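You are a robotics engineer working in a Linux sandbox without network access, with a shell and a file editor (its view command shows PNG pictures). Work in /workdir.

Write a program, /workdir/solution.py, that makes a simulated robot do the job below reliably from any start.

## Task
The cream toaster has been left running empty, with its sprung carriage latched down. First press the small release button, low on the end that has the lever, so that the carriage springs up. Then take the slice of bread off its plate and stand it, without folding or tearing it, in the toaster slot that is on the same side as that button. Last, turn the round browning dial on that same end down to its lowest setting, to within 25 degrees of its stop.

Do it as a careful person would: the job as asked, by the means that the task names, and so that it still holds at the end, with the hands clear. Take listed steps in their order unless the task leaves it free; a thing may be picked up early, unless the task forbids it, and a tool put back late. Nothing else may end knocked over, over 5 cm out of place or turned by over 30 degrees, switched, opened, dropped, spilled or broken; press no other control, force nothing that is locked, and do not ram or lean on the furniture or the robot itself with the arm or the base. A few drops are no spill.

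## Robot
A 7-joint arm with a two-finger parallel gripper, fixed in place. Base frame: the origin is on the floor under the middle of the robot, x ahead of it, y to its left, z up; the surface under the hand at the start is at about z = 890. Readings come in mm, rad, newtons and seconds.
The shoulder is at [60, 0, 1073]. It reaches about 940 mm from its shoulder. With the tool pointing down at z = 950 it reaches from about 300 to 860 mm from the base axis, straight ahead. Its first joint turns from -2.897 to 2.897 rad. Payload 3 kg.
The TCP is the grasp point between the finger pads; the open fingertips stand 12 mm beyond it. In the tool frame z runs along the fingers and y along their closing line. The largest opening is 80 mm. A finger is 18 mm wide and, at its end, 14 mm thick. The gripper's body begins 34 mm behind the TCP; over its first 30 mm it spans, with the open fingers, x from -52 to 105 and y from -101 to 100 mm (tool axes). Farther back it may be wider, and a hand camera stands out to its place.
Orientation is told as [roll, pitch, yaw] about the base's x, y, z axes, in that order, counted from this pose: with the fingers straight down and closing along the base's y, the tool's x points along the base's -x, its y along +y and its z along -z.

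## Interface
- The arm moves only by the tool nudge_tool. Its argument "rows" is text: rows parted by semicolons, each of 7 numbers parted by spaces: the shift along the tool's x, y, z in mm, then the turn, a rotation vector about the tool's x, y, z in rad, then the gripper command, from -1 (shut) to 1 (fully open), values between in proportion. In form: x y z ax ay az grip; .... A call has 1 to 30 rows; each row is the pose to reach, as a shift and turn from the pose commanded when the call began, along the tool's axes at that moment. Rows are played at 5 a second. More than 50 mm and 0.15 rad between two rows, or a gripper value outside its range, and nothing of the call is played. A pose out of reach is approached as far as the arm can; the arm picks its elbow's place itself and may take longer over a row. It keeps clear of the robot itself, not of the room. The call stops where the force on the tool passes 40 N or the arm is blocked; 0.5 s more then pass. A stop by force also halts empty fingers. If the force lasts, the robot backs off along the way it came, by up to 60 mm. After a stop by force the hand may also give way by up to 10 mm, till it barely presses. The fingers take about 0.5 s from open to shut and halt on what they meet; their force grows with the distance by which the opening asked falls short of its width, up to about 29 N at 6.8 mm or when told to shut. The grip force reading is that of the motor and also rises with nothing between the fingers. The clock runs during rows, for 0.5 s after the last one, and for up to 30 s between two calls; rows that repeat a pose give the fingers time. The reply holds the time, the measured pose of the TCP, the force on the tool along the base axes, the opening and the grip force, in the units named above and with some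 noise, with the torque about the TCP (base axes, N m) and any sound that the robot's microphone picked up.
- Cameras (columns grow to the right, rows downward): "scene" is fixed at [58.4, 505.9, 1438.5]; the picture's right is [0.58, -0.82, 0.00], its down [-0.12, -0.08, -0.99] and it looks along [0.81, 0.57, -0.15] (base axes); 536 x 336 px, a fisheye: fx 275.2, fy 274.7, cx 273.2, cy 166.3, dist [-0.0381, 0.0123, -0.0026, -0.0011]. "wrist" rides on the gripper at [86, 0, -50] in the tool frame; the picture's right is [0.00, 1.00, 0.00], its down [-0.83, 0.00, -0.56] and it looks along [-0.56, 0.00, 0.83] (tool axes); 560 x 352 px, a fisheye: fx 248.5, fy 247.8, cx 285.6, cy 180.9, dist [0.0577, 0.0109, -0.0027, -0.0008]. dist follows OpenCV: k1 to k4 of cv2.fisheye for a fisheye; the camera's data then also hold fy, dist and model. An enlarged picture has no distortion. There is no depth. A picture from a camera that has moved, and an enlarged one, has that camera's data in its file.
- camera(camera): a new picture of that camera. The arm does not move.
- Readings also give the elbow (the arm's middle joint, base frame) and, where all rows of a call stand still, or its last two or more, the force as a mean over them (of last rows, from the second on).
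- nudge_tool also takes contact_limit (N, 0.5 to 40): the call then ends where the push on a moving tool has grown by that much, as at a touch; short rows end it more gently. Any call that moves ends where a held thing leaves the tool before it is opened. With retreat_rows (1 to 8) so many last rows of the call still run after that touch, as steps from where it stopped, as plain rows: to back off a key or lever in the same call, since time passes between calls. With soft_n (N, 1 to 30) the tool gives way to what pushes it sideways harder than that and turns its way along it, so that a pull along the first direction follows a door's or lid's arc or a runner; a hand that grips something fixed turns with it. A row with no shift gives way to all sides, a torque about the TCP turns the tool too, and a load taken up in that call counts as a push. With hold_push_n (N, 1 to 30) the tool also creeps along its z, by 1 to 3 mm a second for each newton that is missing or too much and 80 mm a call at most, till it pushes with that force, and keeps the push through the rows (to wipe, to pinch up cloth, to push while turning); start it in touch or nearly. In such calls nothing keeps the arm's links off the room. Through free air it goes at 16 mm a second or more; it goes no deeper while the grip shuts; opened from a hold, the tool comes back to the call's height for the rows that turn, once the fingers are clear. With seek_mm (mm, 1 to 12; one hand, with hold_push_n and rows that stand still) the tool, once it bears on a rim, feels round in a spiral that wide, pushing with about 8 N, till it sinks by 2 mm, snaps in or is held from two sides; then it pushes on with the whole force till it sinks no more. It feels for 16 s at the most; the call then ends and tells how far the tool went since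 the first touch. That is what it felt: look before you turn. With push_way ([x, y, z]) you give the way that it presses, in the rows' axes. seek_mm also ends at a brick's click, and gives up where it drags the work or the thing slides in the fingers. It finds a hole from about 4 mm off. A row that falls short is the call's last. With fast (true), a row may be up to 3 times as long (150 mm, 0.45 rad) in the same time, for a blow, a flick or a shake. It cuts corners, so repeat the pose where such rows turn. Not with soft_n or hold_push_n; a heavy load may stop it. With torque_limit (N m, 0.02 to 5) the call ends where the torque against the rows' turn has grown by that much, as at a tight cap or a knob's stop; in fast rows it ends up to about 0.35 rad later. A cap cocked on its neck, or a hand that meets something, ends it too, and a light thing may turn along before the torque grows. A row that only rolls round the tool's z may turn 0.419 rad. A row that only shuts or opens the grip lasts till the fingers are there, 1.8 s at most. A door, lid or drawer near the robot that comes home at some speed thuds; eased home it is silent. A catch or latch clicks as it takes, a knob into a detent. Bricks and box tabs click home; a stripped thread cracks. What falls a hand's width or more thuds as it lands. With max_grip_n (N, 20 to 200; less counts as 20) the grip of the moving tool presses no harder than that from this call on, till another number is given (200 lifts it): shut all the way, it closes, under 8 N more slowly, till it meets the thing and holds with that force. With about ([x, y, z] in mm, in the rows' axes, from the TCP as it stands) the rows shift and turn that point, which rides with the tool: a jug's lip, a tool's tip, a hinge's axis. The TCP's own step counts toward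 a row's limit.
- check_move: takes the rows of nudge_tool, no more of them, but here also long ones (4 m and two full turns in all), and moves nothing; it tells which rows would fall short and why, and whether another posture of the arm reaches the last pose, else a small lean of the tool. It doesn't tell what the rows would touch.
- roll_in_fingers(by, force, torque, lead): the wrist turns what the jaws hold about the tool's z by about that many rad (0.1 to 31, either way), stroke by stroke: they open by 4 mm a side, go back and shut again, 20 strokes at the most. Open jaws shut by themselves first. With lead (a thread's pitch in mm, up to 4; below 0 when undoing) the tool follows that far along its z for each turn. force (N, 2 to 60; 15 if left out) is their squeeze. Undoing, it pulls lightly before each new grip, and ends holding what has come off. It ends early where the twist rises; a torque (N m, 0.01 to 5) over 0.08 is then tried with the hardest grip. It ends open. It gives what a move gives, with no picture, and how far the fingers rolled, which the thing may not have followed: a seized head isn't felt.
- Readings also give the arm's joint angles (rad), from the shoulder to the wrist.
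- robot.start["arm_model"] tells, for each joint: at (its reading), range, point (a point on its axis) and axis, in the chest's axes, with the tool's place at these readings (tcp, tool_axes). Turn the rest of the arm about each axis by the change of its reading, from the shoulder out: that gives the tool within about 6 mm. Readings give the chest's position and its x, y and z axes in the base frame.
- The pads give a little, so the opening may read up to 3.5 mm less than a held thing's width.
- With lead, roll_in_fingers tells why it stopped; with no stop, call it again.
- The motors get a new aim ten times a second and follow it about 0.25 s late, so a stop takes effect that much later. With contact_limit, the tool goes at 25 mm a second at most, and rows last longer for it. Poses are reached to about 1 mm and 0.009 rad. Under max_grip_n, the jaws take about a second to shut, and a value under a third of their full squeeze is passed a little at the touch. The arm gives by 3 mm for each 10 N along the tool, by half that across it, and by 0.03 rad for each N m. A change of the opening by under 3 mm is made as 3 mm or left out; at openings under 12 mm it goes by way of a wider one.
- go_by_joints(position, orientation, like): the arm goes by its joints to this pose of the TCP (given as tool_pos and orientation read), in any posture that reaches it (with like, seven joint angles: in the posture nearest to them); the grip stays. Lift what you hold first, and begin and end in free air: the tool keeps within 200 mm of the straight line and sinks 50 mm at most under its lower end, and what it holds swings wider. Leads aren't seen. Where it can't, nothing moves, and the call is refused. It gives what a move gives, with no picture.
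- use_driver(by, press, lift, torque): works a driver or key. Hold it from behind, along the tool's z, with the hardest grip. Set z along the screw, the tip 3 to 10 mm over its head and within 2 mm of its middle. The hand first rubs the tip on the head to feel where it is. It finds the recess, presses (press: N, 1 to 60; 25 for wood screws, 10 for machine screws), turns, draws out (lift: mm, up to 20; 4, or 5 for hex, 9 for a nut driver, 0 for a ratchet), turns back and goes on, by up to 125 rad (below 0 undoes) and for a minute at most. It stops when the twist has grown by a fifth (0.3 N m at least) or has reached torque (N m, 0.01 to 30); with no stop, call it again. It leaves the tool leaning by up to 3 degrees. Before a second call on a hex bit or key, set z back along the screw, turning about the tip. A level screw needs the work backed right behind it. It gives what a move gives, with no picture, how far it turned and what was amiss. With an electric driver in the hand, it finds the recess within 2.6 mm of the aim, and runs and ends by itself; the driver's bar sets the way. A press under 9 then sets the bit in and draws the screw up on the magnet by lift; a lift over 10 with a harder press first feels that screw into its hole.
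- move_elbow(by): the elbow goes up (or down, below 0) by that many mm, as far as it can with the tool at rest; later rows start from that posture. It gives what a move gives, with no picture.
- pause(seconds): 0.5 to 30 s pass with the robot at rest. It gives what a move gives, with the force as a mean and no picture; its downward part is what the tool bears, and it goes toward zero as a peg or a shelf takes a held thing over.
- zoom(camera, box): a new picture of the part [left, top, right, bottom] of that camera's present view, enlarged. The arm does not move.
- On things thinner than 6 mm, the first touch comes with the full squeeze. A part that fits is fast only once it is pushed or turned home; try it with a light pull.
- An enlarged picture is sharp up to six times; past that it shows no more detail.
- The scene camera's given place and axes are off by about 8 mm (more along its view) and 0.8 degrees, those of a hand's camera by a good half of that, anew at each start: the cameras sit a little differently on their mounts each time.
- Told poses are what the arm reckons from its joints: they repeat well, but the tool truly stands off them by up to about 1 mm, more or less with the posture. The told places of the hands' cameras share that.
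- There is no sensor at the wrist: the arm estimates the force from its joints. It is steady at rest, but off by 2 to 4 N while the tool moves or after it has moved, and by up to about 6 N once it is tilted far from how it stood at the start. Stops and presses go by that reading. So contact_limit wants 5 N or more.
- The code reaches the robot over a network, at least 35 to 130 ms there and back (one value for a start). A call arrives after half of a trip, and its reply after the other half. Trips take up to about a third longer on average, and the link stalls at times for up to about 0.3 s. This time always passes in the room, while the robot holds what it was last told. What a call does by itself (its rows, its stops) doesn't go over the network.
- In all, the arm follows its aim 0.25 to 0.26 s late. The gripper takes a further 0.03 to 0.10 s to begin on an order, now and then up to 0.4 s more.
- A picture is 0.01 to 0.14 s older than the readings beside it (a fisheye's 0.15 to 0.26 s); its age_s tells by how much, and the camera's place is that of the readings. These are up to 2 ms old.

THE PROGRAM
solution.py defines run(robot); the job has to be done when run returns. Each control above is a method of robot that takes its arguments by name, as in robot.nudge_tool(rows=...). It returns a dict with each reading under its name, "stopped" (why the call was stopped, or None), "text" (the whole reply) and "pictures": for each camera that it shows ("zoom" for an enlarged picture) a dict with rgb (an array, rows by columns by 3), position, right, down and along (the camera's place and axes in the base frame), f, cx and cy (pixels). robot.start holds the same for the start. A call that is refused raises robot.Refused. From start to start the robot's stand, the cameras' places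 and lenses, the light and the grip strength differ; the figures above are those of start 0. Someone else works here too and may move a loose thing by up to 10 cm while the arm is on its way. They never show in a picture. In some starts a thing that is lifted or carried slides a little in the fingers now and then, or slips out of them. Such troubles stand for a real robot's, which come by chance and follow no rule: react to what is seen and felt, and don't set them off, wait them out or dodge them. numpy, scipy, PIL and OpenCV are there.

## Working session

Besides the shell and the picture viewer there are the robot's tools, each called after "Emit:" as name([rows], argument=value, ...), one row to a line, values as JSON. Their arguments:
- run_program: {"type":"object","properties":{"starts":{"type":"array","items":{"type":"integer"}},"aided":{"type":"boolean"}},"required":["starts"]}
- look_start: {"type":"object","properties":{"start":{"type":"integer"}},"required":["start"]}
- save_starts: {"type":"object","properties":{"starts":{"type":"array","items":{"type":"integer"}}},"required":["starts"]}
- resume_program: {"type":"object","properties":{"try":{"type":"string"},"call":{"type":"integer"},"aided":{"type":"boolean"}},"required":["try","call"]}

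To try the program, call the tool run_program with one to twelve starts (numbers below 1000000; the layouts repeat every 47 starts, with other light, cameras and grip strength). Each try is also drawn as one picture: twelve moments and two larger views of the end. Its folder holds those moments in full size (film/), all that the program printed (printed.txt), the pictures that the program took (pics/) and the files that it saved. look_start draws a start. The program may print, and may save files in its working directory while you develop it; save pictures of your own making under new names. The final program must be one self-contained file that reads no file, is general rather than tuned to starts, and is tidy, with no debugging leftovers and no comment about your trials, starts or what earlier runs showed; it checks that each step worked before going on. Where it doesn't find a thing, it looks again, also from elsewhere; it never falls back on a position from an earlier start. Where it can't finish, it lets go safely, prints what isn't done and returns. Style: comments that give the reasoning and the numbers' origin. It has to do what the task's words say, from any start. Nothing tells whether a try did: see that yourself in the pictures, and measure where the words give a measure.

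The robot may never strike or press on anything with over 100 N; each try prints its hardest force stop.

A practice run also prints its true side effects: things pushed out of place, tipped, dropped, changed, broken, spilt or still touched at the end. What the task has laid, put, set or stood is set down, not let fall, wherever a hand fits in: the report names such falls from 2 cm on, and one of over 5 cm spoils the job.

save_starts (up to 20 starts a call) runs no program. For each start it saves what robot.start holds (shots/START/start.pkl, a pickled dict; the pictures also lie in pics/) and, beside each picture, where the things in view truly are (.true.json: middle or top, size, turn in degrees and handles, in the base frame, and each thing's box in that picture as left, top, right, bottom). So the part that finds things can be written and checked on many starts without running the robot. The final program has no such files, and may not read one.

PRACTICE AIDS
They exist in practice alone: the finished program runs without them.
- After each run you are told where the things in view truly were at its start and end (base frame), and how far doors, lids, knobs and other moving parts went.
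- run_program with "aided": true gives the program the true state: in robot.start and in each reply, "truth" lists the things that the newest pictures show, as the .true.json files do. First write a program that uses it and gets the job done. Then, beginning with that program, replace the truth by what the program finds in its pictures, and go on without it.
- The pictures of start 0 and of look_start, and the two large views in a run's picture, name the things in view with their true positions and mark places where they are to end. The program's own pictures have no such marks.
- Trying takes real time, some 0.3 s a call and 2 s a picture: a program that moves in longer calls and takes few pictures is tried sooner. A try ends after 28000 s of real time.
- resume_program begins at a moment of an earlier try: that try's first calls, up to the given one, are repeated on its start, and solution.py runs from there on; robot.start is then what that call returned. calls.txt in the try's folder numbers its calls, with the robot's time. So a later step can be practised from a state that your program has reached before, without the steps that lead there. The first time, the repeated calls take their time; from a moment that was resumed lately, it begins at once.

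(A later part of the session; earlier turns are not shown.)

View /workdir/view/wrist0.png

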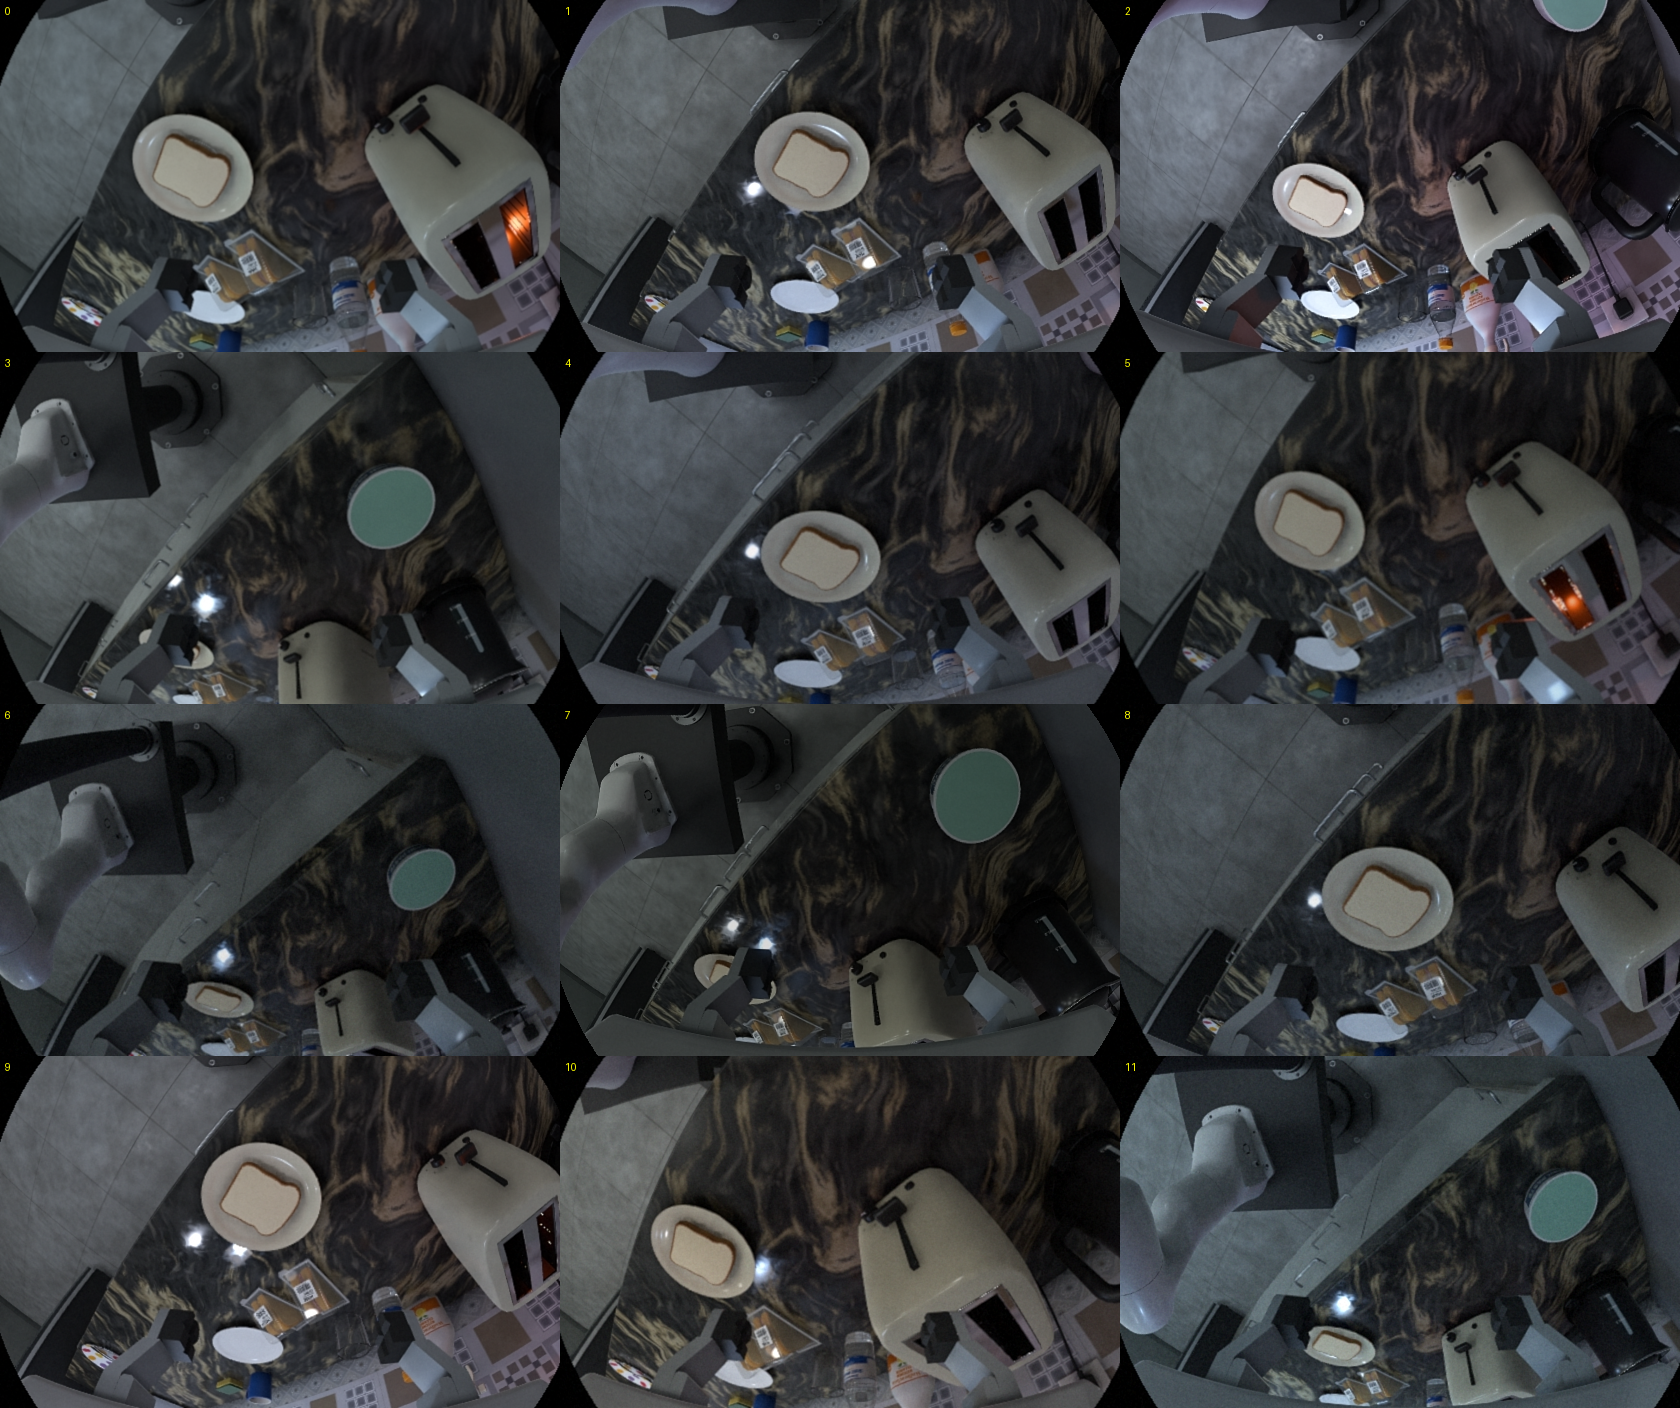

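```bash
cd /workdir; python3 - <<'E'
import json,pickle
seen=set()
for s in range(47):
    for c in ('scene','wrist'):
        T=json.load(open(f'shots/{s}/pics/000_{c}.true.json'))['things']
        d={t['name']:t for t in T}
        if 'toaster browning dial' not in d: continue
        import numpy as np
        o=np.array(d['toaster browning dial']['pivot'])-np.array([387,557,928])
        for t in T:
            if t['name'] not in seen:
                seen.add(t['name']); print(s,o,t)
for s in range(0,47,3):
    d=pickle.load(open(f'shots/{s}/start.pkl','rb'))
    for c,p in d['pictures'].items(): print(s,c,p['rgb'].shape,p['position'],p['along'],p['f'],p['cx'],p['cy'],p.get('dist'))
E
```

```text
0 [0. 0. 0.] {'name': 'toaster cancel button', 'centre': [343.0, 598.0, 928.0], 'handles': [[342.0, 596.0, 928.0]], 'moves': 'slides', 'axis': [0.71, 0.71, 0.0], 'now': -0.0, 'shut_open': [0.0, 2.0], 'box': [317, 403, 325, 409]}
0 [0. 0. 0.] {'name': 'slice of bread', 'centre': [473.0, 275.0, 903.0], 'corners': [[540.0, 286.0, 900.0], [460.0, 342.0, 903.0], [408.0, 254.0, 907.0], [484.0, 207.0, 899.0]], 'top_z': 909.0, 'box': [421, 345, 526, 440]}
0 [0. 0. 0.] {'name': 'toaster browning dial', 'centre': [383.0, 553.0, 928.0], 'handles': [[382.0, 552.0, 928.0]], 'moves': 'turns', 'axis': [0.71, 0.71, 0.0], 'pivot': [387.0, 557.0, 928.0], 'now': 100.0, 'shut_open': [0.0, 250.0], 'box': [343, 394, 359, 405]}
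0 [0. 0. 0.] {'name': 'toaster lever', 'centre': [439.0, 651.0, 941.0], 'handles': [[355.0, 567.0, 978.0]], 'moves': 'slides', 'axis': [0.0, 0.0, -1.0], 'now': 75.2, 'shut_open': [0.0, 76.0], 'box': [330, 388, 353, 403]}
0 [0. 0. 0.] {'name': 'toaster', 'centre': [461.0, 673.0, 985.0], 'size': [170.0, 270.0, 190.0], 'yaw': -45.0, 'tilt': 0, 'foot_top_z': [890.0, 1080.0], 'box': [274, 277, 388, 414]}
0 [0. 0. 0.] {'name': 'side plate', 'centre': [474.0, 276.0, 900.0], 'size': [200.0, 197.0, 20.0], 'yaw': -45.0, 'tilt': 0, 'foot_top_z': [890.0, 910.0], 'box': [404, 322, 545, 446]}
0 [0. 0. 0.] {'name': 'lid', 'centre': [721.0, 552.0, 1100.0], 'size': [32.0, 32.0, 13.0], 'yaw': -45.0, 'tilt': 0, 'foot_top_z': [1093.0, 1106.0]}
0 [0. 0. 0.] {'name': 'sandwich pack cover', 'centre': [686.0, 383.0, 939.0], 'size': [76.0, 176.0, 80.0], 'yaw': -51.0, 'tilt': 0, 'foot_top_z': [899.0, 979.0], 'box': [409, 310, 472, 371]}
0 [0. 0. 0.] {'name': 'ham sandwich', 'centre': [689.0, 386.0, 916.0], 'corners': [[723.0, 443.0, 900.0], [624.0, 364.0, 899.0], [655.0, 326.0, 899.0], [753.0, 406.0, 899.0]], 'top_z': 955.0, 'box': [414, 315, 465, 365]}
0 [0. 0. 0.] {'name': 'still water bottle', 'centre': [721.0, 552.0, 996.0], 'size': [64.0, 64.0, 213.0], 'yaw': -45.0, 'tilt': 0, 'foot_top_z': [890.0, 1103.0], 'box': [380, 275, 411, 333]}
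0 [0. 0. 0.] {'name': 'sandwich pack', 'centre': [689.0, 385.0, 894.0], 'size': [70.0, 162.0, 9.0], 'yaw': -51.0, 'tilt': 0, 'foot_top_z': [890.0, 899.0], 'box': [409, 313, 466, 372]}
2 [  36. -106.    0.] {'name': 'left toaster slot', 'top': [477.0, 587.0, 935.0], 'size': [159.0, 26.0], 'yaw': 45.0}
2 [  36. -106.    0.] {'name': 'dish paste tub', 'centre': [99.0, 594.0, 908.0], 'size': [126.0, 126.0, 35.0], 'yaw': -45.0, 'tilt': 0, 'foot_top_z': [890.0, 925.0], 'box': [215, 401, 274, 445]}
3 [ 35. -35.   0.] {'name': 'kettle switch', 'centre': [326.0, 782.0, 928.0], 'handles': [[324.0, 777.0, 932.0]], 'moves': 'turns', 'axis': [0.97, -0.26, 0.0], 'pivot': [336.0, 820.0, 928.0], 'now': 0.0, 'shut_open': [0.0, 14.0], 'box': [272, 420, 287, 439]}
10 [-35. -35.   0.] {'name': 'kettle', 'centre': [306.0, 867.0, 1004.0], 'size': [219.0, 156.0, 196.0], 'yaw': -45.0, 'tilt': 0, 'foot_top_z': [906.0, 1102.0], 'handles': [[373.0, 801.0, 1019.0]]}
12 [0. 0. 0.] {'name': 'kettle lid', 'centre': [322.0, 923.0, 1105.0], 'handles': [[310.0, 934.0, 1128.0]], 'moves': 'turns', 'axis': [0.71, 0.71, 0.0], 'pivot': [363.0, 882.0, 1105.0], 'now': -0.0, 'shut_open': [0.0, 82.0], 'box': [362, -47, 432, 11]}
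15 [ 36. -35.   0.] {'name': 'cheese sandwich', 'centre': [799.0, 268.0, 915.0], 'corners': [[856.0, 304.0, 900.0], [818.0, 333.0, 899.0], [742.0, 232.0, 899.0], [780.0, 204.0, 899.0]], 'top_z': 956.0, 'box': [367, 184, 400, 216]}
25 [-71. -71.   0.] {'name': 'tumbler', 'centre': [750.0, 410.0, 936.0], 'size': [80.0, 78.0, 92.0], 'yaw': -45.0, 'tilt': 0, 'foot_top_z': [890.0, 982.0], 'box': [255, 78, 286, 121]}
25 [-71. -71.   0.] {'name': 'spray bottle trigger', 'centre': [674.0, 627.0, 1115.0], 'handles': [[669.0, 632.0, 1110.0]], 'moves': 'turns', 'axis': [-0.71, -0.71, 0.0], 'pivot': [677.0, 624.0, 1138.0], 'now': -0.0, 'shut_open': [0.0, 20.0], 'box': [163, 68, 176, 88]}
0 scene (336, 536, 3) [  58.4  505.9 1438.5] [ 0.8078  0.5713 -0.1451] 275.2 273.2 166.3 [-0.0381  0.0123 -0.0026 -0.0011]
0 wrist (352, 560, 3) [ 272.4  427.6 1220.4] [ 5.627e-01 -8.000e-04 -8.267e-01] 248.5 285.6 180.9 [ 0.0577  0.0109 -0.0027 -0.0008]
3 scene (336, 536, 3) [ 218.4  495.9 1430.5] [-0.1464 -0.3941 -0.9074] 275.2 273.2 166.3 [-0.0381  0.0123 -0.0026 -0.0011]
3 wrist (352, 560, 3) [ -49.4  521.1 1203.7] [ 0.5631  0.0011 -0.8264] 248.5 285.6 180.9 [ 0.0577  0.0109 -0.0027 -0.0008]
6 scene (336, 536, 3) [ 400.2  494.6 1591. ] [ 0.0263 -0.5177 -0.8552] 275.2 273.2 166.3 [-0.0381  0.0123 -0.0026 -0.0011]
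6 wrist (352, 560, 3) [-161.2  462.1 1258.5] [ 5.619e-01  6.000e-04 -8.273e-01] 248.5 285.6 180.9 [ 0.0577  0.0109 -0.0027 -0.0008]
9 scene (336, 536, 3) [ 225.  -490.9 1599. ] [ 0.4714  0.8766 -0.0967] 275.2 273.2 166.3 [-0.0381  0.0123 -0.0026 -0.0011]
9 wrist (352, 560, 3) [ 330.6  283.7 1273.8] [ 5.624e-01  1.000e-04 -8.268e-01] 248.5 285.6 180.9 [ 0.0577  0.0109 -0.0027 -0.0008]
12 scene (336, 536, 3) [ 399.6  500.5 1429.6] [-0.0409  0.0423 -0.9983] 275.2 273.2 166.3 [-0.0381  0.0123 -0.0026 -0.0011]
12 wrist (352, 560, 3) [ 153.3  505.3 1236.3] [ 0.5618 -0.0009 -0.8272] 248.5 285.6 180.9 [ 0.0577  0.0109 -0.0027 -0.0008]
15 scene (336, 536, 3) [ 226.9  501.8 1592.3] [ 0.6568  0.1671 -0.7353] 275.2 273.2 166.3 [-0.0381  0.0123 -0.0026 -0.0011]
15 wrist (352, 560, 3) [ 398.   274.7 1250.2] [ 0.5626  0.0013 -0.8267] 248.5 285.6 180.9 [ 0.0577  0.0109 -0.0027 -0.0008]
18 scene (336, 536, 3) [  48.3 -639.7 1599.2] [-0.1651  0.9831 -0.0789] 275.2 273.2 166.3 [-0.0381  0.0123 -0.0026 -0.0011]
18 wrist (352, 560, 3) [ 189.7  402.1 1225.3] [ 0.5617  0.0016 -0.8273] 248.5 285.6 180.9 [ 0.0577  0.0109 -0.0027 -0.0008]
21 scene (336, 536, 3) [ 401.6  503.6 1430.3] [ 0.1583  0.3424 -0.9261] 275.2 273.2 166.3 [-0.0381  0.0123 -0.0026 -0.0011]
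21 wrist (352, 560, 3) [  75.9  512.8 1199.6] [ 5.632e-01  4.000e-04 -8.264e-01] 248.5 285.6 180.9 [ 0.0577  0.0109 -0.0027 -0.0008]
24 scene (336, 536, 3) [ 225.  -496.6 1591.5] [ 0.4731  0.323  -0.8197] 275.2 273.2 166.3 [-0.0381  0.0123 -0.0026 -0.0011]
24 wrist (352, 560, 3) [ 162.7  501.2 1222.4] [ 0.5614  0.0009 -0.8275] 248.5 285.6 180.9 [ 0.0577  0.0109 -0.0027 -0.0008]
27 scene (336, 536, 3) [ 225.3  498.3 1431.2] [ 0.5083 -0.1638 -0.8455] 275.2 273.2 166.3 [-0.0381  0.0123 -0.0026 -0.0011]
27 wrist (352, 560, 3) [ -14.1  539.8 1196.8] [ 5.632e-01 -4.000e-04 -8.264e-01] 248.5 285.6 180.9 [ 0.0577  0.0109 -0.0027 -0.0008]
30 scene (336, 536, 3) [ 229.3  645.9 1437.8] [ 0.8946 -0.3924 -0.214 ] 275.2 273.2 166.3 [-0.0381  0.0123 -0.0026 -0.0011]
30 wrist (352, 560, 3) [ 201.5  362.9 1255. ] [ 0.5623  0.0025 -0.8269] 248.5 285.6 180.9 [ 0.0577  0.0109 -0.0027 -0.0008]
33 scene (336, 536, 3) [ 229.   648.3 1434.9] [ 0.8597 -0.1566 -0.4862] 275.2 273.2 166.3 [-0.0381  0.0123 -0.0026 -0.0011]
33 wrist (352, 560, 3) [ 161.   439.4 1295.7] [ 5.614e-01 -7.000e-04 -8.276e-01] 248.5 285.6 180.9 [ 0.0577  0.0109 -0.0027 -0.0008]
36 scene (336, 536, 3) [ 403.3  501.1 1590.2] [ 0.3157  0.1056 -0.943 ] 275.2 273.2 166.3 [-0.0381  0.0123 -0.0026 -0.0011]
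36 wrist (352, 560, 3) [ 430.9   43.5 1265. ] [ 0.5622  0.0011 -0.827 ] 248.5 285.6 180.9 [ 0.0577  0.0109 -0.0027 -0.0008]
39 scene (336, 536, 3) [ 399.7 -640.1 1596.5] [-0.0273  0.9426 -0.3328] 275.2 273.2 166.3 [-0.0381  0.0123 -0.0026 -0.0011]
39 wrist (352, 560, 3) [ 183.4  383.2 1262.7] [ 0.5629 -0.001  -0.8265] 248.5 285.6 180.9 [ 0.0577  0.0109 -0.0027 -0.0008]
42 scene (336, 536, 3) [  47.1 -644.  1592. ] [-0.2732  0.5737 -0.7722] 275.2 273.2 166.3 [-0.0381  0.0123 -0.0026 -0.0011]
42 wrist (352, 560, 3) [ 297.3  385.5 1293.9] [ 0.5611  0.001  -0.8278] 248.5 285.6 180.9 [ 0.0577  0.0109 -0.0027 -0.0008]
45 scene (336, 536, 3) [ 224.6  653.4 1591.2] [ 0.4373  0.3193 -0.8407] 275.2 273.2 166.3 [-0.0381  0.0123 -0.0026 -0.0011]
45 wrist (352, 560, 3) [ 166.9  406.7 1241.5] [ 5.608e-01 -1.000e-04 -8.280e-01] 248.5 285.6 180.9 [ 0.0577  0.0109 -0.0027 -0.0008]
```

```bash
cd /workdir; python3 - <<'E'
import pickle, numpy as np
from PIL import Image, ImageDraw
im=Image.new('RGB',(268*7,168*7))
for s in range(47):
    d=pickle.load(open(f'shots/{s}/start.pkl','rb'))
    p=Image.fromarray(d['pictures']['scene']['rgb']).resize((268,168)); ImageDraw.Draw(p).text((5,5),str(s),fill=(255,255,0))
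    im.paste(p,(268*(s%7),168*(s//7)))
im.save('view/scene.png')
E
```

```text
(no output)
```

View /workdir/view/scene.png

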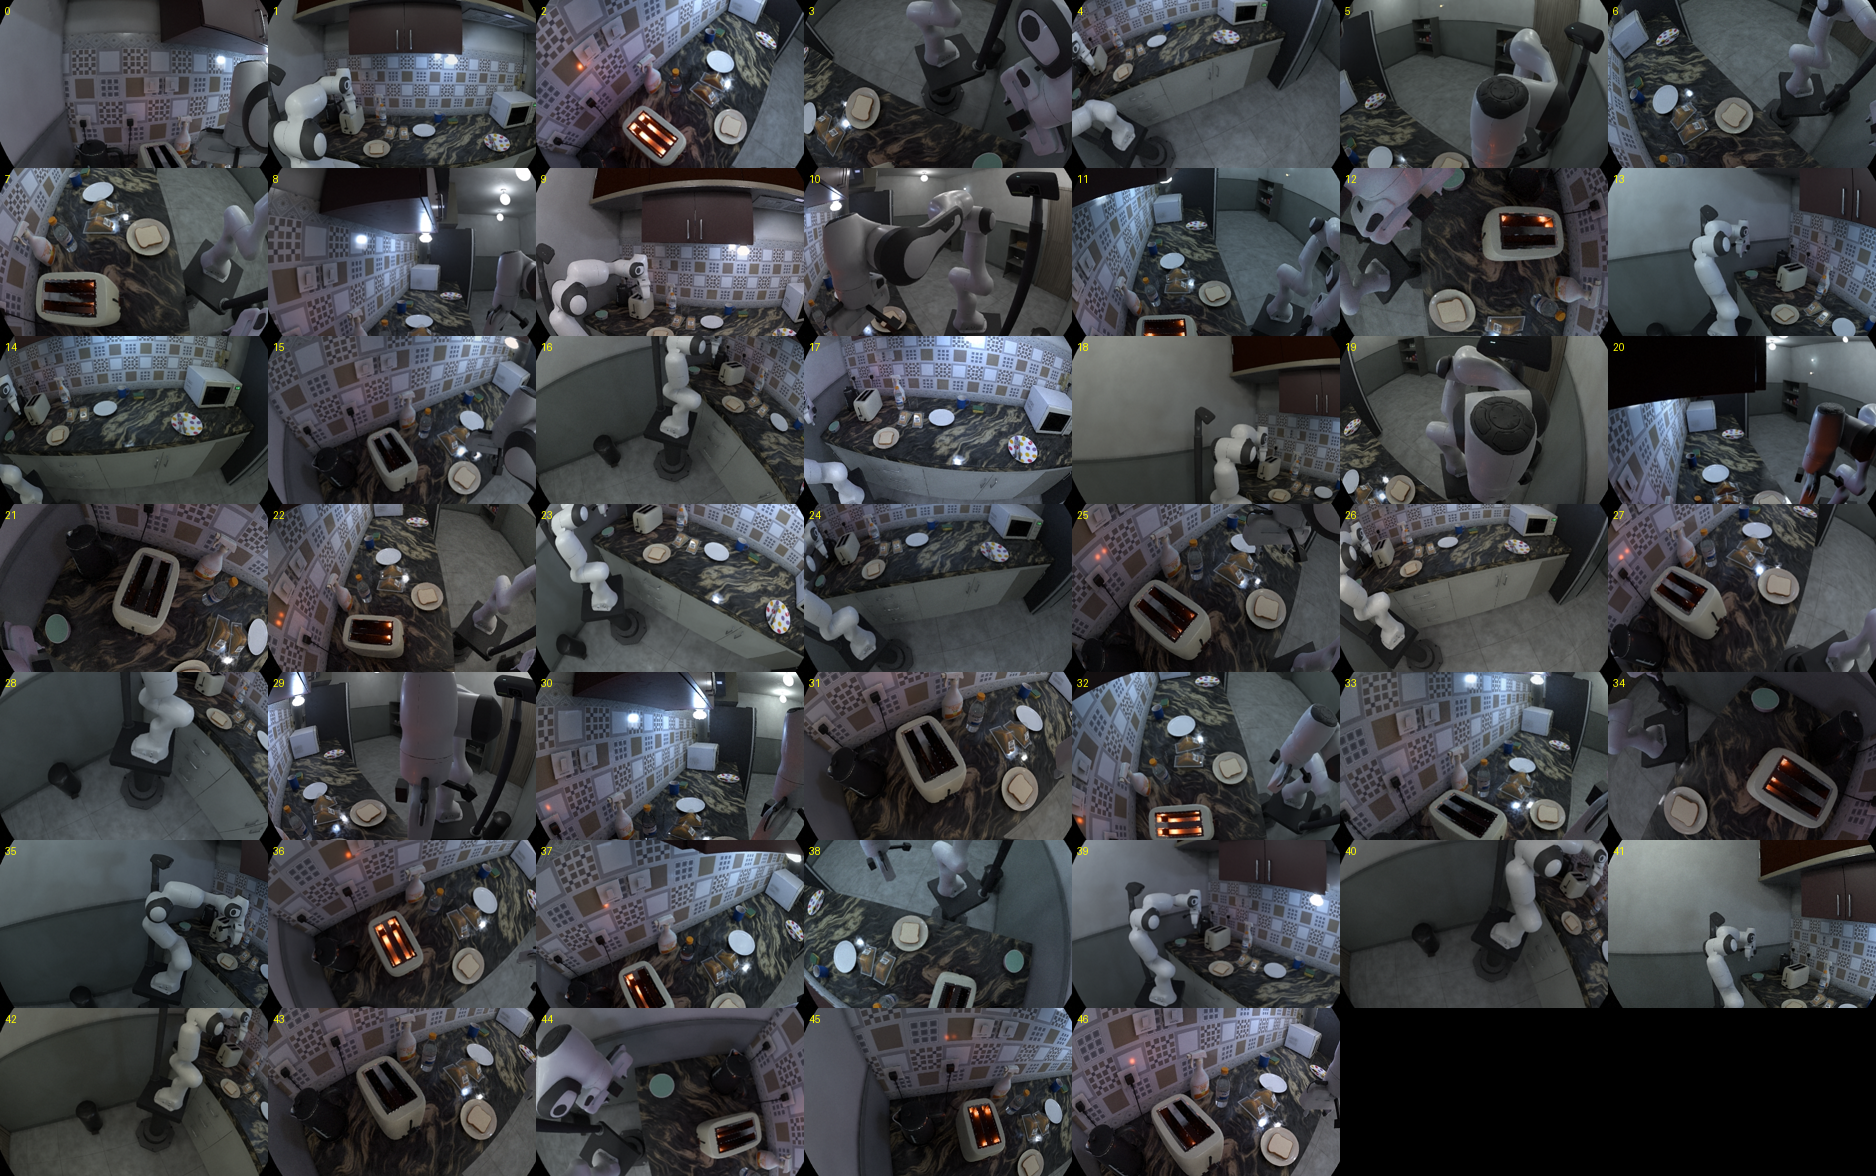

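```bash
cd /workdir; cat > dev/lib.py <<'E'
import numpy as np, cv2
from scipy.spatial.transform import Rotation as Rot
np.set_printoptions(precision=1, suppress=True, linewidth=200)
R0=np.diag([-1.,1,-1]); Z=np.array([0,0,1.])
def unit(v): v=np.asarray(v,float); return v/np.linalg.norm(v)
def frame(z,x):
    z=unit(z); x=unit(np.asarray(x,float)-z*np.dot(x,z)); return np.column_stack([x,np.cross(z,x),z])
def ori(R): return Rot.from_matrix(R@R0.T).as_euler('xyz')
U=unit([1,1,0]); V=unit([-1,1,0])
def uvz(p): p=np.asarray(p,float); return np.array([p@U,p@V,p[2]])
def P(u,v,z): return u*U+v*V+z*Z
def rad(d): return np.radians(d)
def pitched(h,deg,cam='back'):
    """tool pointing along heading h, deg below the horizontal; cam: up/back(under)/left/right"""
    z=np.cos(rad(deg))*h-np.sin(rad(deg))*Z
    up=np.sin(rad(deg))*h+np.cos(rad(deg))*Z
    left=np.cross(Z,h)
    return frame(z,{'up':up,'back':-up,'left':left,'right':-left}[cam])
class Arm:
    def __init__(s,robot):
        s.r=robot; s.last=robot.start; s.g=1.0 if robot.start['grip_width']>70 else -1.0; s.truth={}; s.take(robot.start)
    def take(s,rep):
        if 'tool_pos' in rep:
            s.last=rep
            s.p=np.array(rep['tool_pos'],float); s.R=Rot.from_euler('xyz',rep['orientation']).as_matrix()@R0
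        t=rep.get('truth')
        if t:
            for x in (t['things'] if isinstance(t,dict) else t): s.truth[x['name']]=x
        return rep
    def rows(s,path,step=40,turn=0.13):
        out=[]; p0,Ra=s.p,s.R
        for p,R in path:
            rv=Rot.from_matrix(Ra.T@R).as_rotvec()
            n=int(max(1,np.ceil(np.linalg.norm(p-p0)/step),np.ceil(np.linalg.norm(rv)/turn)))
            for k in range(1,n+1):
                out.append((p0+(p-p0)*k/n,Ra@Rot.from_rotvec(rv*k/n).as_matrix()))
            p0,Ra=p,R
        return out
    def text(s,poses,g):
        return '; '.join('%.2f %.2f %.2f %.4f %.4f %.4f %.3f'%(*(s.R.T@(p-s.p)),*Rot.from_matrix(s.R.T@R).as_rotvec(),g) for p,R in poses)
    def go(s,p=None,R=None,g=None,step=40,turn=0.13,hold=0,quiet=False,**kw):
        p=s.p if p is None else np.asarray(p,float); R=s.R if R is None else R
        if g is not None: s.g=g
        poses=s.rows([(p,R)],step,turn); poses+=[poses[-1]]*hold
        while poses:
            rep=s.take(s.r.nudge_tool(rows=s.text(poses[:28],s.g),**kw)); poses=poses[28:]
            if rep['stopped']: break
        if not quiet: s.say(p,R)
        return rep
    def say(s,p=None,R=None):
        r=s.last
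        e='' if p is None else ' err %.1f %.3f'%(np.linalg.norm(s.p-p),np.linalg.norm(Rot.from_matrix(s.R.T@R).as_rotvec()))
        print('t%.1f'%r['time'],'uvz',uvz(s.p),e,'F',uvz(r['force']),'w',r['grip_width'],'gf',r['grip_force'],'q',np.round(r['joint angles'],2).tolist(),r['stopped'] or '', [l for l in r['text'].split('\n') if 'sound' in l.lower() or 'heard' in l.lower()] or '')
    def save(s,name,cam='wrist',box=None):
        import pickle
        rep=s.r.camera(camera=cam) if box is None else s.r.zoom(camera=cam,box=box)
        s.take(rep)
        pic=rep['pictures']['zoom' if box is not None else cam]
        cv2.imwrite(name+'.png',pic['rgb'][:,:,::-1]); pickle.dump(dict(pic=pic,p=s.p,R=s.R,truth=dict(s.truth)),open(name+'.pkl','wb'))
        return pic
def project(pic,X):
    X=np.atleast_2d(X)-pic['position']; c=X@np.column_stack([pic['right'],pic['down'],pic['along']])
    if pic.get('model')=='fisheye':
        r=np.hypot(c[:,0],c[:,1])+1e-9; t=np.arctan2(r,c[:,2]); k=pic['dist']
        d=t*(1+k[0]*t**2+k[1]*t**4+k[2]*t**6+k[3]*t**8)/r
    else: d=1/c[:,2]
    return np.column_stack([pic['cx']+pic['f']*c[:,0]*d,pic['cy']+pic.get('fy',pic['f'])*c[:,1]*d])
def rays(pic,px):
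    px=np.atleast_2d(px).astype(float); a=(px[:,0]-pic['cx'])/pic['f']; b=(px[:,1]-pic['cy'])/pic.get('fy',pic['f'])
    if pic.get('model')=='fisheye':
        d=np.hypot(a,b)+1e-9; t=d.copy(); k=pic['dist']
        for _ in range(12): t=d/(1+k[0]*t**2+k[1]*t**4+k[2]*t**6+k[3]*t**8)
        c=np.column_stack([a/d*np.sin(t),b/d*np.sin(t),np.cos(t)])
    else: c=np.column_stack([a,b,np.ones(len(a))]); c/=np.linalg.norm(c,axis=1)[:,None]
    return c@np.array([pic['right'],pic['down'],pic['along']])
def onplane(pic,px,n,d):
    r=rays(pic,px); o=pic['position']; return o+r*((d-o@n)/(r@n))[:,None]
def boxat(pic,X,half):
    c=project(pic,X)[0]; h,w=pic['rgb'].shape[:2]; hh=half*h/w
    x=np.clip(c[0],half,w-half); y=np.clip(c[1],hh,h-hh)
    return [int(x-half),int(y-hh),int(x+half),int(y+hh)]
E
cat > dev/mk.sh <<'E'
#!/bin/bash
cat /workdir/dev/lib.py /workdir/dev/$1.py > /workdir/solution.py
E
chmod +x dev/mk.sh
cat > dev/e1.py <<'E'
def run(robot):
    a=Arm(robot)
    print(type(robot.start.get('truth')))
    sc=a.save('s0','scene')
    dial=np.array(a.truth['toaster browning dial']['pivot']); o=uvz(dial); print('dial',o)
    br=np.array(a.truth['slice of bread']['centre']); print('bread',uvz(br))
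    # hand portraits
    p=P(o[0]-200,o[1]-100,1150)
    a.go(p,pitched(U,90,'back'),hold=1)
    a.save('hand1','scene',boxat(sc,p+60*Z,50))
    a.save('w1')
    a.go(p,pitched(unit([1,0,0]),90,'back'),hold=1)
    a.save('hand2','scene',boxat(sc,p+60*Z,50))
    a.go(p,pitched(unit([1,-1,0]),90,'back'),hold=1)
    a.save('hand3','scene',boxat(sc,p+60*Z,50))
    a.go(g=-1,hold=4)
    a.save('hand4','scene',boxat(sc,p+60*Z,50))
    a.save('w4')
    rep=a.go(p,pitched(U,90,'back'),hold=1)
    a.save('hand5','scene',boxat(sc,p+60*Z,50))
    print(rep['text'], rep.keys())
    # plate from above
    b=uvz(br)
    a.go(P(b[0]-40,b[1],1060),pitched(U,90,'back'),g=1,hold=2)
    pic=a.save('plate1')
    a.save('plate1z','wrist',boxat(pic,br,150))
    # toaster's end
    a.go(P(o[0]-110,o[1]+30,1000),pitched(U,90,'back'),hold=2)
    pic=a.save('end1')
    a.save('end1z','wrist',boxat(pic,P(o[0],o[1]+30,940),80))
    a.go(P(o[0]-110,o[1]+30,1200))
    a.go(P(o[0]+100,o[1]+30,1200),pitched(U,110,'back'),hold=2)
    pic=a.save('top1')
    print(robot.check_move(rows='0 0 -10 0 0 0 1; 0 0 -900 0 0 0 1')['text'])
E
dev/mk.sh e1
```

```text
(no output)
```

Emit:
run_program(starts=[35], aided=true)

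```text
start 35: the program ran to its end; ended at 21 s after 23 calls; force stops 0; side effects: none; picture: runs/005_start35/film.png
truly, at the start (base frame, mm): toaster cancel button middle [343.0, 527.0, 928.0], slid to -0.0 (shut 0.0, open 2.0); slice of bread middle [473.0, 204.0, 903.0]; toaster browning dial middle [383.0, 482.0, 928.0], turned to 100.0 degrees (shut 0.0, open 250.0); side plate middle [474.0, 205.0, 900.0], turned -45.0 degrees
truly, at the end (base frame, mm): toaster cancel button middle [343.0, 527.0, 928.0], slid to -0.0 (shut 0.0, open 2.0); slice of bread middle [473.0, 204.0, 903.0]; left toaster slot top [441.0, 622.0, 935.0], turned 45.0 degrees; toaster browning dial middle [383.0, 482.0, 928.0], turned to 100.0 degrees (shut 0.0, open 250.0); toaster middle [461.0, 603.0, 985.0], turned -45.0 degrees; toaster lever middle [439.0, 581.0, 941.0], slid to 75.2 (shut 0.0, open 76.0); kettle lid middle [322.0, 852.0, 1105.0], turned to -0.0 degrees (shut 0.0, open 82.0); lid middle [721.0, 481.0, 1100.0], turned -45.0 degrees; kettle switch middle [290.0, 747.0, 928.0], turned to 0.0 degrees (shut 0.0, open 14.0); worktop light switch middle [677.0, 777.0, 1330.0], turned to 9.0 degrees (shut -9.0, open 9.0); kettle middle [342.0, 832.0, 1004.0], turned -45.0 degrees; toaster cord middle [556.0, 813.0, 960.0]; still water bottle middle [721.0, 481.0, 996.0], turned -45.0 degrees; hood light switch middle [762.0, 692.0, 1330.0], turned to 9.0 degrees (shut -9.0, open 9.0); spray bottle middle [771.0, 601.0, 1025.0], turned -45.0 degrees; kettle base middle [319.0, 854.0, 901.0], turned -45.0 degrees
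truly, parts that move: toaster cancel button slides from 0 (shut) to 2 (open) mm: -0 at the start, -0 to -0 on the way, -0 at the end; toaster browning dial turns from 0 (shut) to 250 (open) degrees: 100 at the start, 100 to 100 on the way, 100 at the end; toaster lever slides from 0 (shut) to 76 (open) mm: 75.2 at the start, 75.2 to 75.2 on the way, 75.2 at the end; top drawer slides from 0 (shut) to 380 (open) mm: 0 at the start, 0 to 0 on the way, 0 at the end; kettle switch turns from 0 (shut) to 14 (open) degrees: 0 at the start, 0 to 0 on the way, 0 at the end; kettle lid turns from 0 (shut) to 82 (open) degrees: -0 at the start, -0 to -0 on the way, -0 at the end; worktop light switch turns from -9 (shut) to 9 (open) degrees: 9 at the start, 9 to 9 on the way, 9 at the end; hood light switch turns from -9 (shut) to 9 (open) degrees: 9 at the start, 9 to 9 on the way, 9 at the end
<class 'list'>
dial [617.3  70.  928. ]
bread [ 478.7 -190.2  903. ]
t2.2 uvz [ 417.6  -29.6 1149.9]  err 0.5 0.003 F [-1.3  1.7  2.5] w 80.0 gf 0.1 q [0.62, -0.59, 0.16, 2.43, 0.09, 1.3, -0.05]  
t4.6 uvz [ 417.5  -30.9 1149.9]  err 0.9 0.001 F [-0.1  0.   3. ] w 80.0 gf 0.0 q [0.45, -0.61, 0.3, 2.43, 0.18, 1.31, 0.65]  
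t6.8 uvz [ 416.9  -30.  1150.5]  err 0.6 0.005 F [-1.3  0.5  1.3] w 80.0 gf 0.1 q [0.3, -0.65, 0.42, 2.42, 0.26, 1.33, 1.36]  
t8.9 uvz [ 416.9  -30.  1150.4]  err 0.1 0.000 F [-1.2  0.6  1.2] w 0.0 gf 16.6 q [0.3, -0.65, 0.42, 2.42, 0.26, 1.33, 1.36]  
t12.4 uvz [ 417.3  -29.8 1149.4]  err 0.6 0.008 F [-0.4  0.6  2.6] w 0.0 gf 16.5 q [0.63, -0.59, 0.16, 2.43, 0.09, 1.3, -0.04]  
time: 12.4
tool_pos: [316.1, 274.0, 1149.4]
orientation: [-0.005, 0.005, 0.782]
force: [-0.7, 0.1, 2.6]
wrist_torque: [-0.06, -0.27, -0.08]
grip_width: 0.0
grip_force: 16.5
joint angles: [0.628, -0.586, 0.159, 2.426, 0.086, 1.302, -0.045]
elbow: [-34.0, -52.0, 1380.9]
joints allow a turn about the tool's z of: [2.443, -4.712]
chest position: [0.0, -0.2, 1073.1]
chest axes: [[1.0, 0.0, 0.0], [0.0, 1.0, 0.0], [0.0, 0.0, 1.0]] dict_keys(['stopped', 'text', 'time', 'tool_pos', 'orientation', 'force', 'wrist_torque', 'grip_width', 'grip_force', 'joint angles', 'elbow', "joints allow a turn about the tool's z of", 'chest position', 'chest axes', 'truth', 'pictures'])
t14.4 uvz [ 439.1 -190.2 1060.1]  err 0.4 0.000 F [ 0.6 -0.7  2. ] w 80.0 gf 0.0 q [0.48, -0.36, -0.05, 2.48, -0.02, 1.02, -0.34]  
t17.1 uvz [ 506.9  100.5 1000.1]  err 0.6 0.000 F [-0.4  0.7  2.2] w 80.0 gf 0.0 q [0.72, -0.1, 0.36, 2.37, 0.04, 0.86, 0.26]  
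t19.0 uvz [ 507.3   99.6 1200.2]  err 0.5 0.002 F [-0.5  1.1  1.1] w 80.0 gf 0.0 q [0.7, -0.26, 0.34, 2.0, 0.08, 1.38, 0.23]  
t21.2 uvz [ 682.3   99.9 1199.1]  err 35.0 0.061 F [-1.1  0.4  1.5] w 80.0 gf 0.0 q [0.87, 0.79, 0.32, 0.53, -0.15, 2.12, 0.28]  
would fall short: row 1, 2 (row 1: the arm is stretched; short by 9.0 mm and 0.0 rad; no clear posture reaches the last pose from here)
```

```bash
cd /workdir; cat > dev/sheet.py <<'E'
import sys
from PIL import Image, ImageDraw
out=sys.argv[1]; cols=int(sys.argv[2]); w=int(sys.argv[3]); fs=sys.argv[4:]
ims=[Image.open(f).convert('RGB') for f in fs]
h=max(int(i.height*w/i.width) for i in ims)
S=Image.new('RGB',(cols*w,h*((len(ims)+cols-1)//cols)))
for k,(i,f) in enumerate(zip(ims,fs)):
    i=i.resize((w,int(i.height*w/i.width)),Image.LANCZOS)
    i=i.point(lambda v:int(255*(v/255)**0.7))
    ImageDraw.Draw(i).text((4,4),f.split('/')[-1],fill=(255,255,0)); S.paste(i,(w*(k%cols),h*(k//cols)))
S.save('/workdir/view/'+out+'.png')
E
ls runs/005_start35 runs/005_start35/*/ | head -70; cd runs/005_start35; python3 -c "
from PIL import Image; import glob
for f in glob.glob('*.png'): print(f, Image.open(f).size)"
```

```text
runs/005_start35:
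calls.txt
end1.pkl
end1.png
end1z.pkl
end1z.png
film
film.png
hand1.pkl
hand1.png
hand2.pkl
hand2.png
hand3.pkl
hand3.png
hand4.pkl
hand4.png
hand5.pkl
hand5.png
pics
plate1.pkl
plate1.png
plate1z.pkl
plate1z.png
printed.txt
s0.pkl
s0.png
solution.py
top1.pkl
top1.png
w1.pkl
w1.png
w4.pkl
w4.png

runs/005_start35/film/:
00_0s.png
01_0s.png
02_0s.png
03_0s.png
04_7s.png
05_7s.png
06_12s.png
07_12s.png
08_19s.png
09_19s.png
10_21s.png
11_21s.png

runs/005_start35/pics/:
000_scene.json
000_scene.png
000_wrist.json
000_wrist.png
001_scene.json
001_scene.png
003_zoom.json
003_zoom.png
004_wrist.json
004_wrist.png
006_zoom.json
006_zoom.png
009_zoom.json
009_zoom.png
011_zoom.json
011_zoom.png
012_wrist.json
012_wrist.png
015_zoom.json
015_zoom.png
017_wrist.json
s0.png (536, 336)
hand5.png (536, 536)
hand2.png (536, 536)
w4.png (560, 352)
end1.png (560, 352)
top1.png (560, 352)
hand1.png (536, 536)
plate1.png (560, 352)
end1z.png (560, 560)
plate1z.png (560, 560)
hand4.png (536, 536)
w1.png (560, 352)
hand3.png (536, 536)
film.png (1280, 1000)
```

```bash
cd /workdir/runs/005_start35; python3 ../../dev/sheet.py a 3 560 hand1.png hand2.png hand3.png hand4.png plate1z.png end1z.png;  python3 ../../dev/sheet.py b 2 840 w1.png w4.png plate1.png end1.png top1.png s0.png; cat pics/003_zoom.json
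```

```text
{"position": [46.5, -641.4, 1595.1], "right": [0.9247, 0.3808, 0.0], "down": [0.1815, -0.4407, -0.8791], "along": [-0.3348, 0.8129, -0.4766], "f": 898.5, "cx": -413.6, "cy": 289.1, "age_s": 0.157}
```

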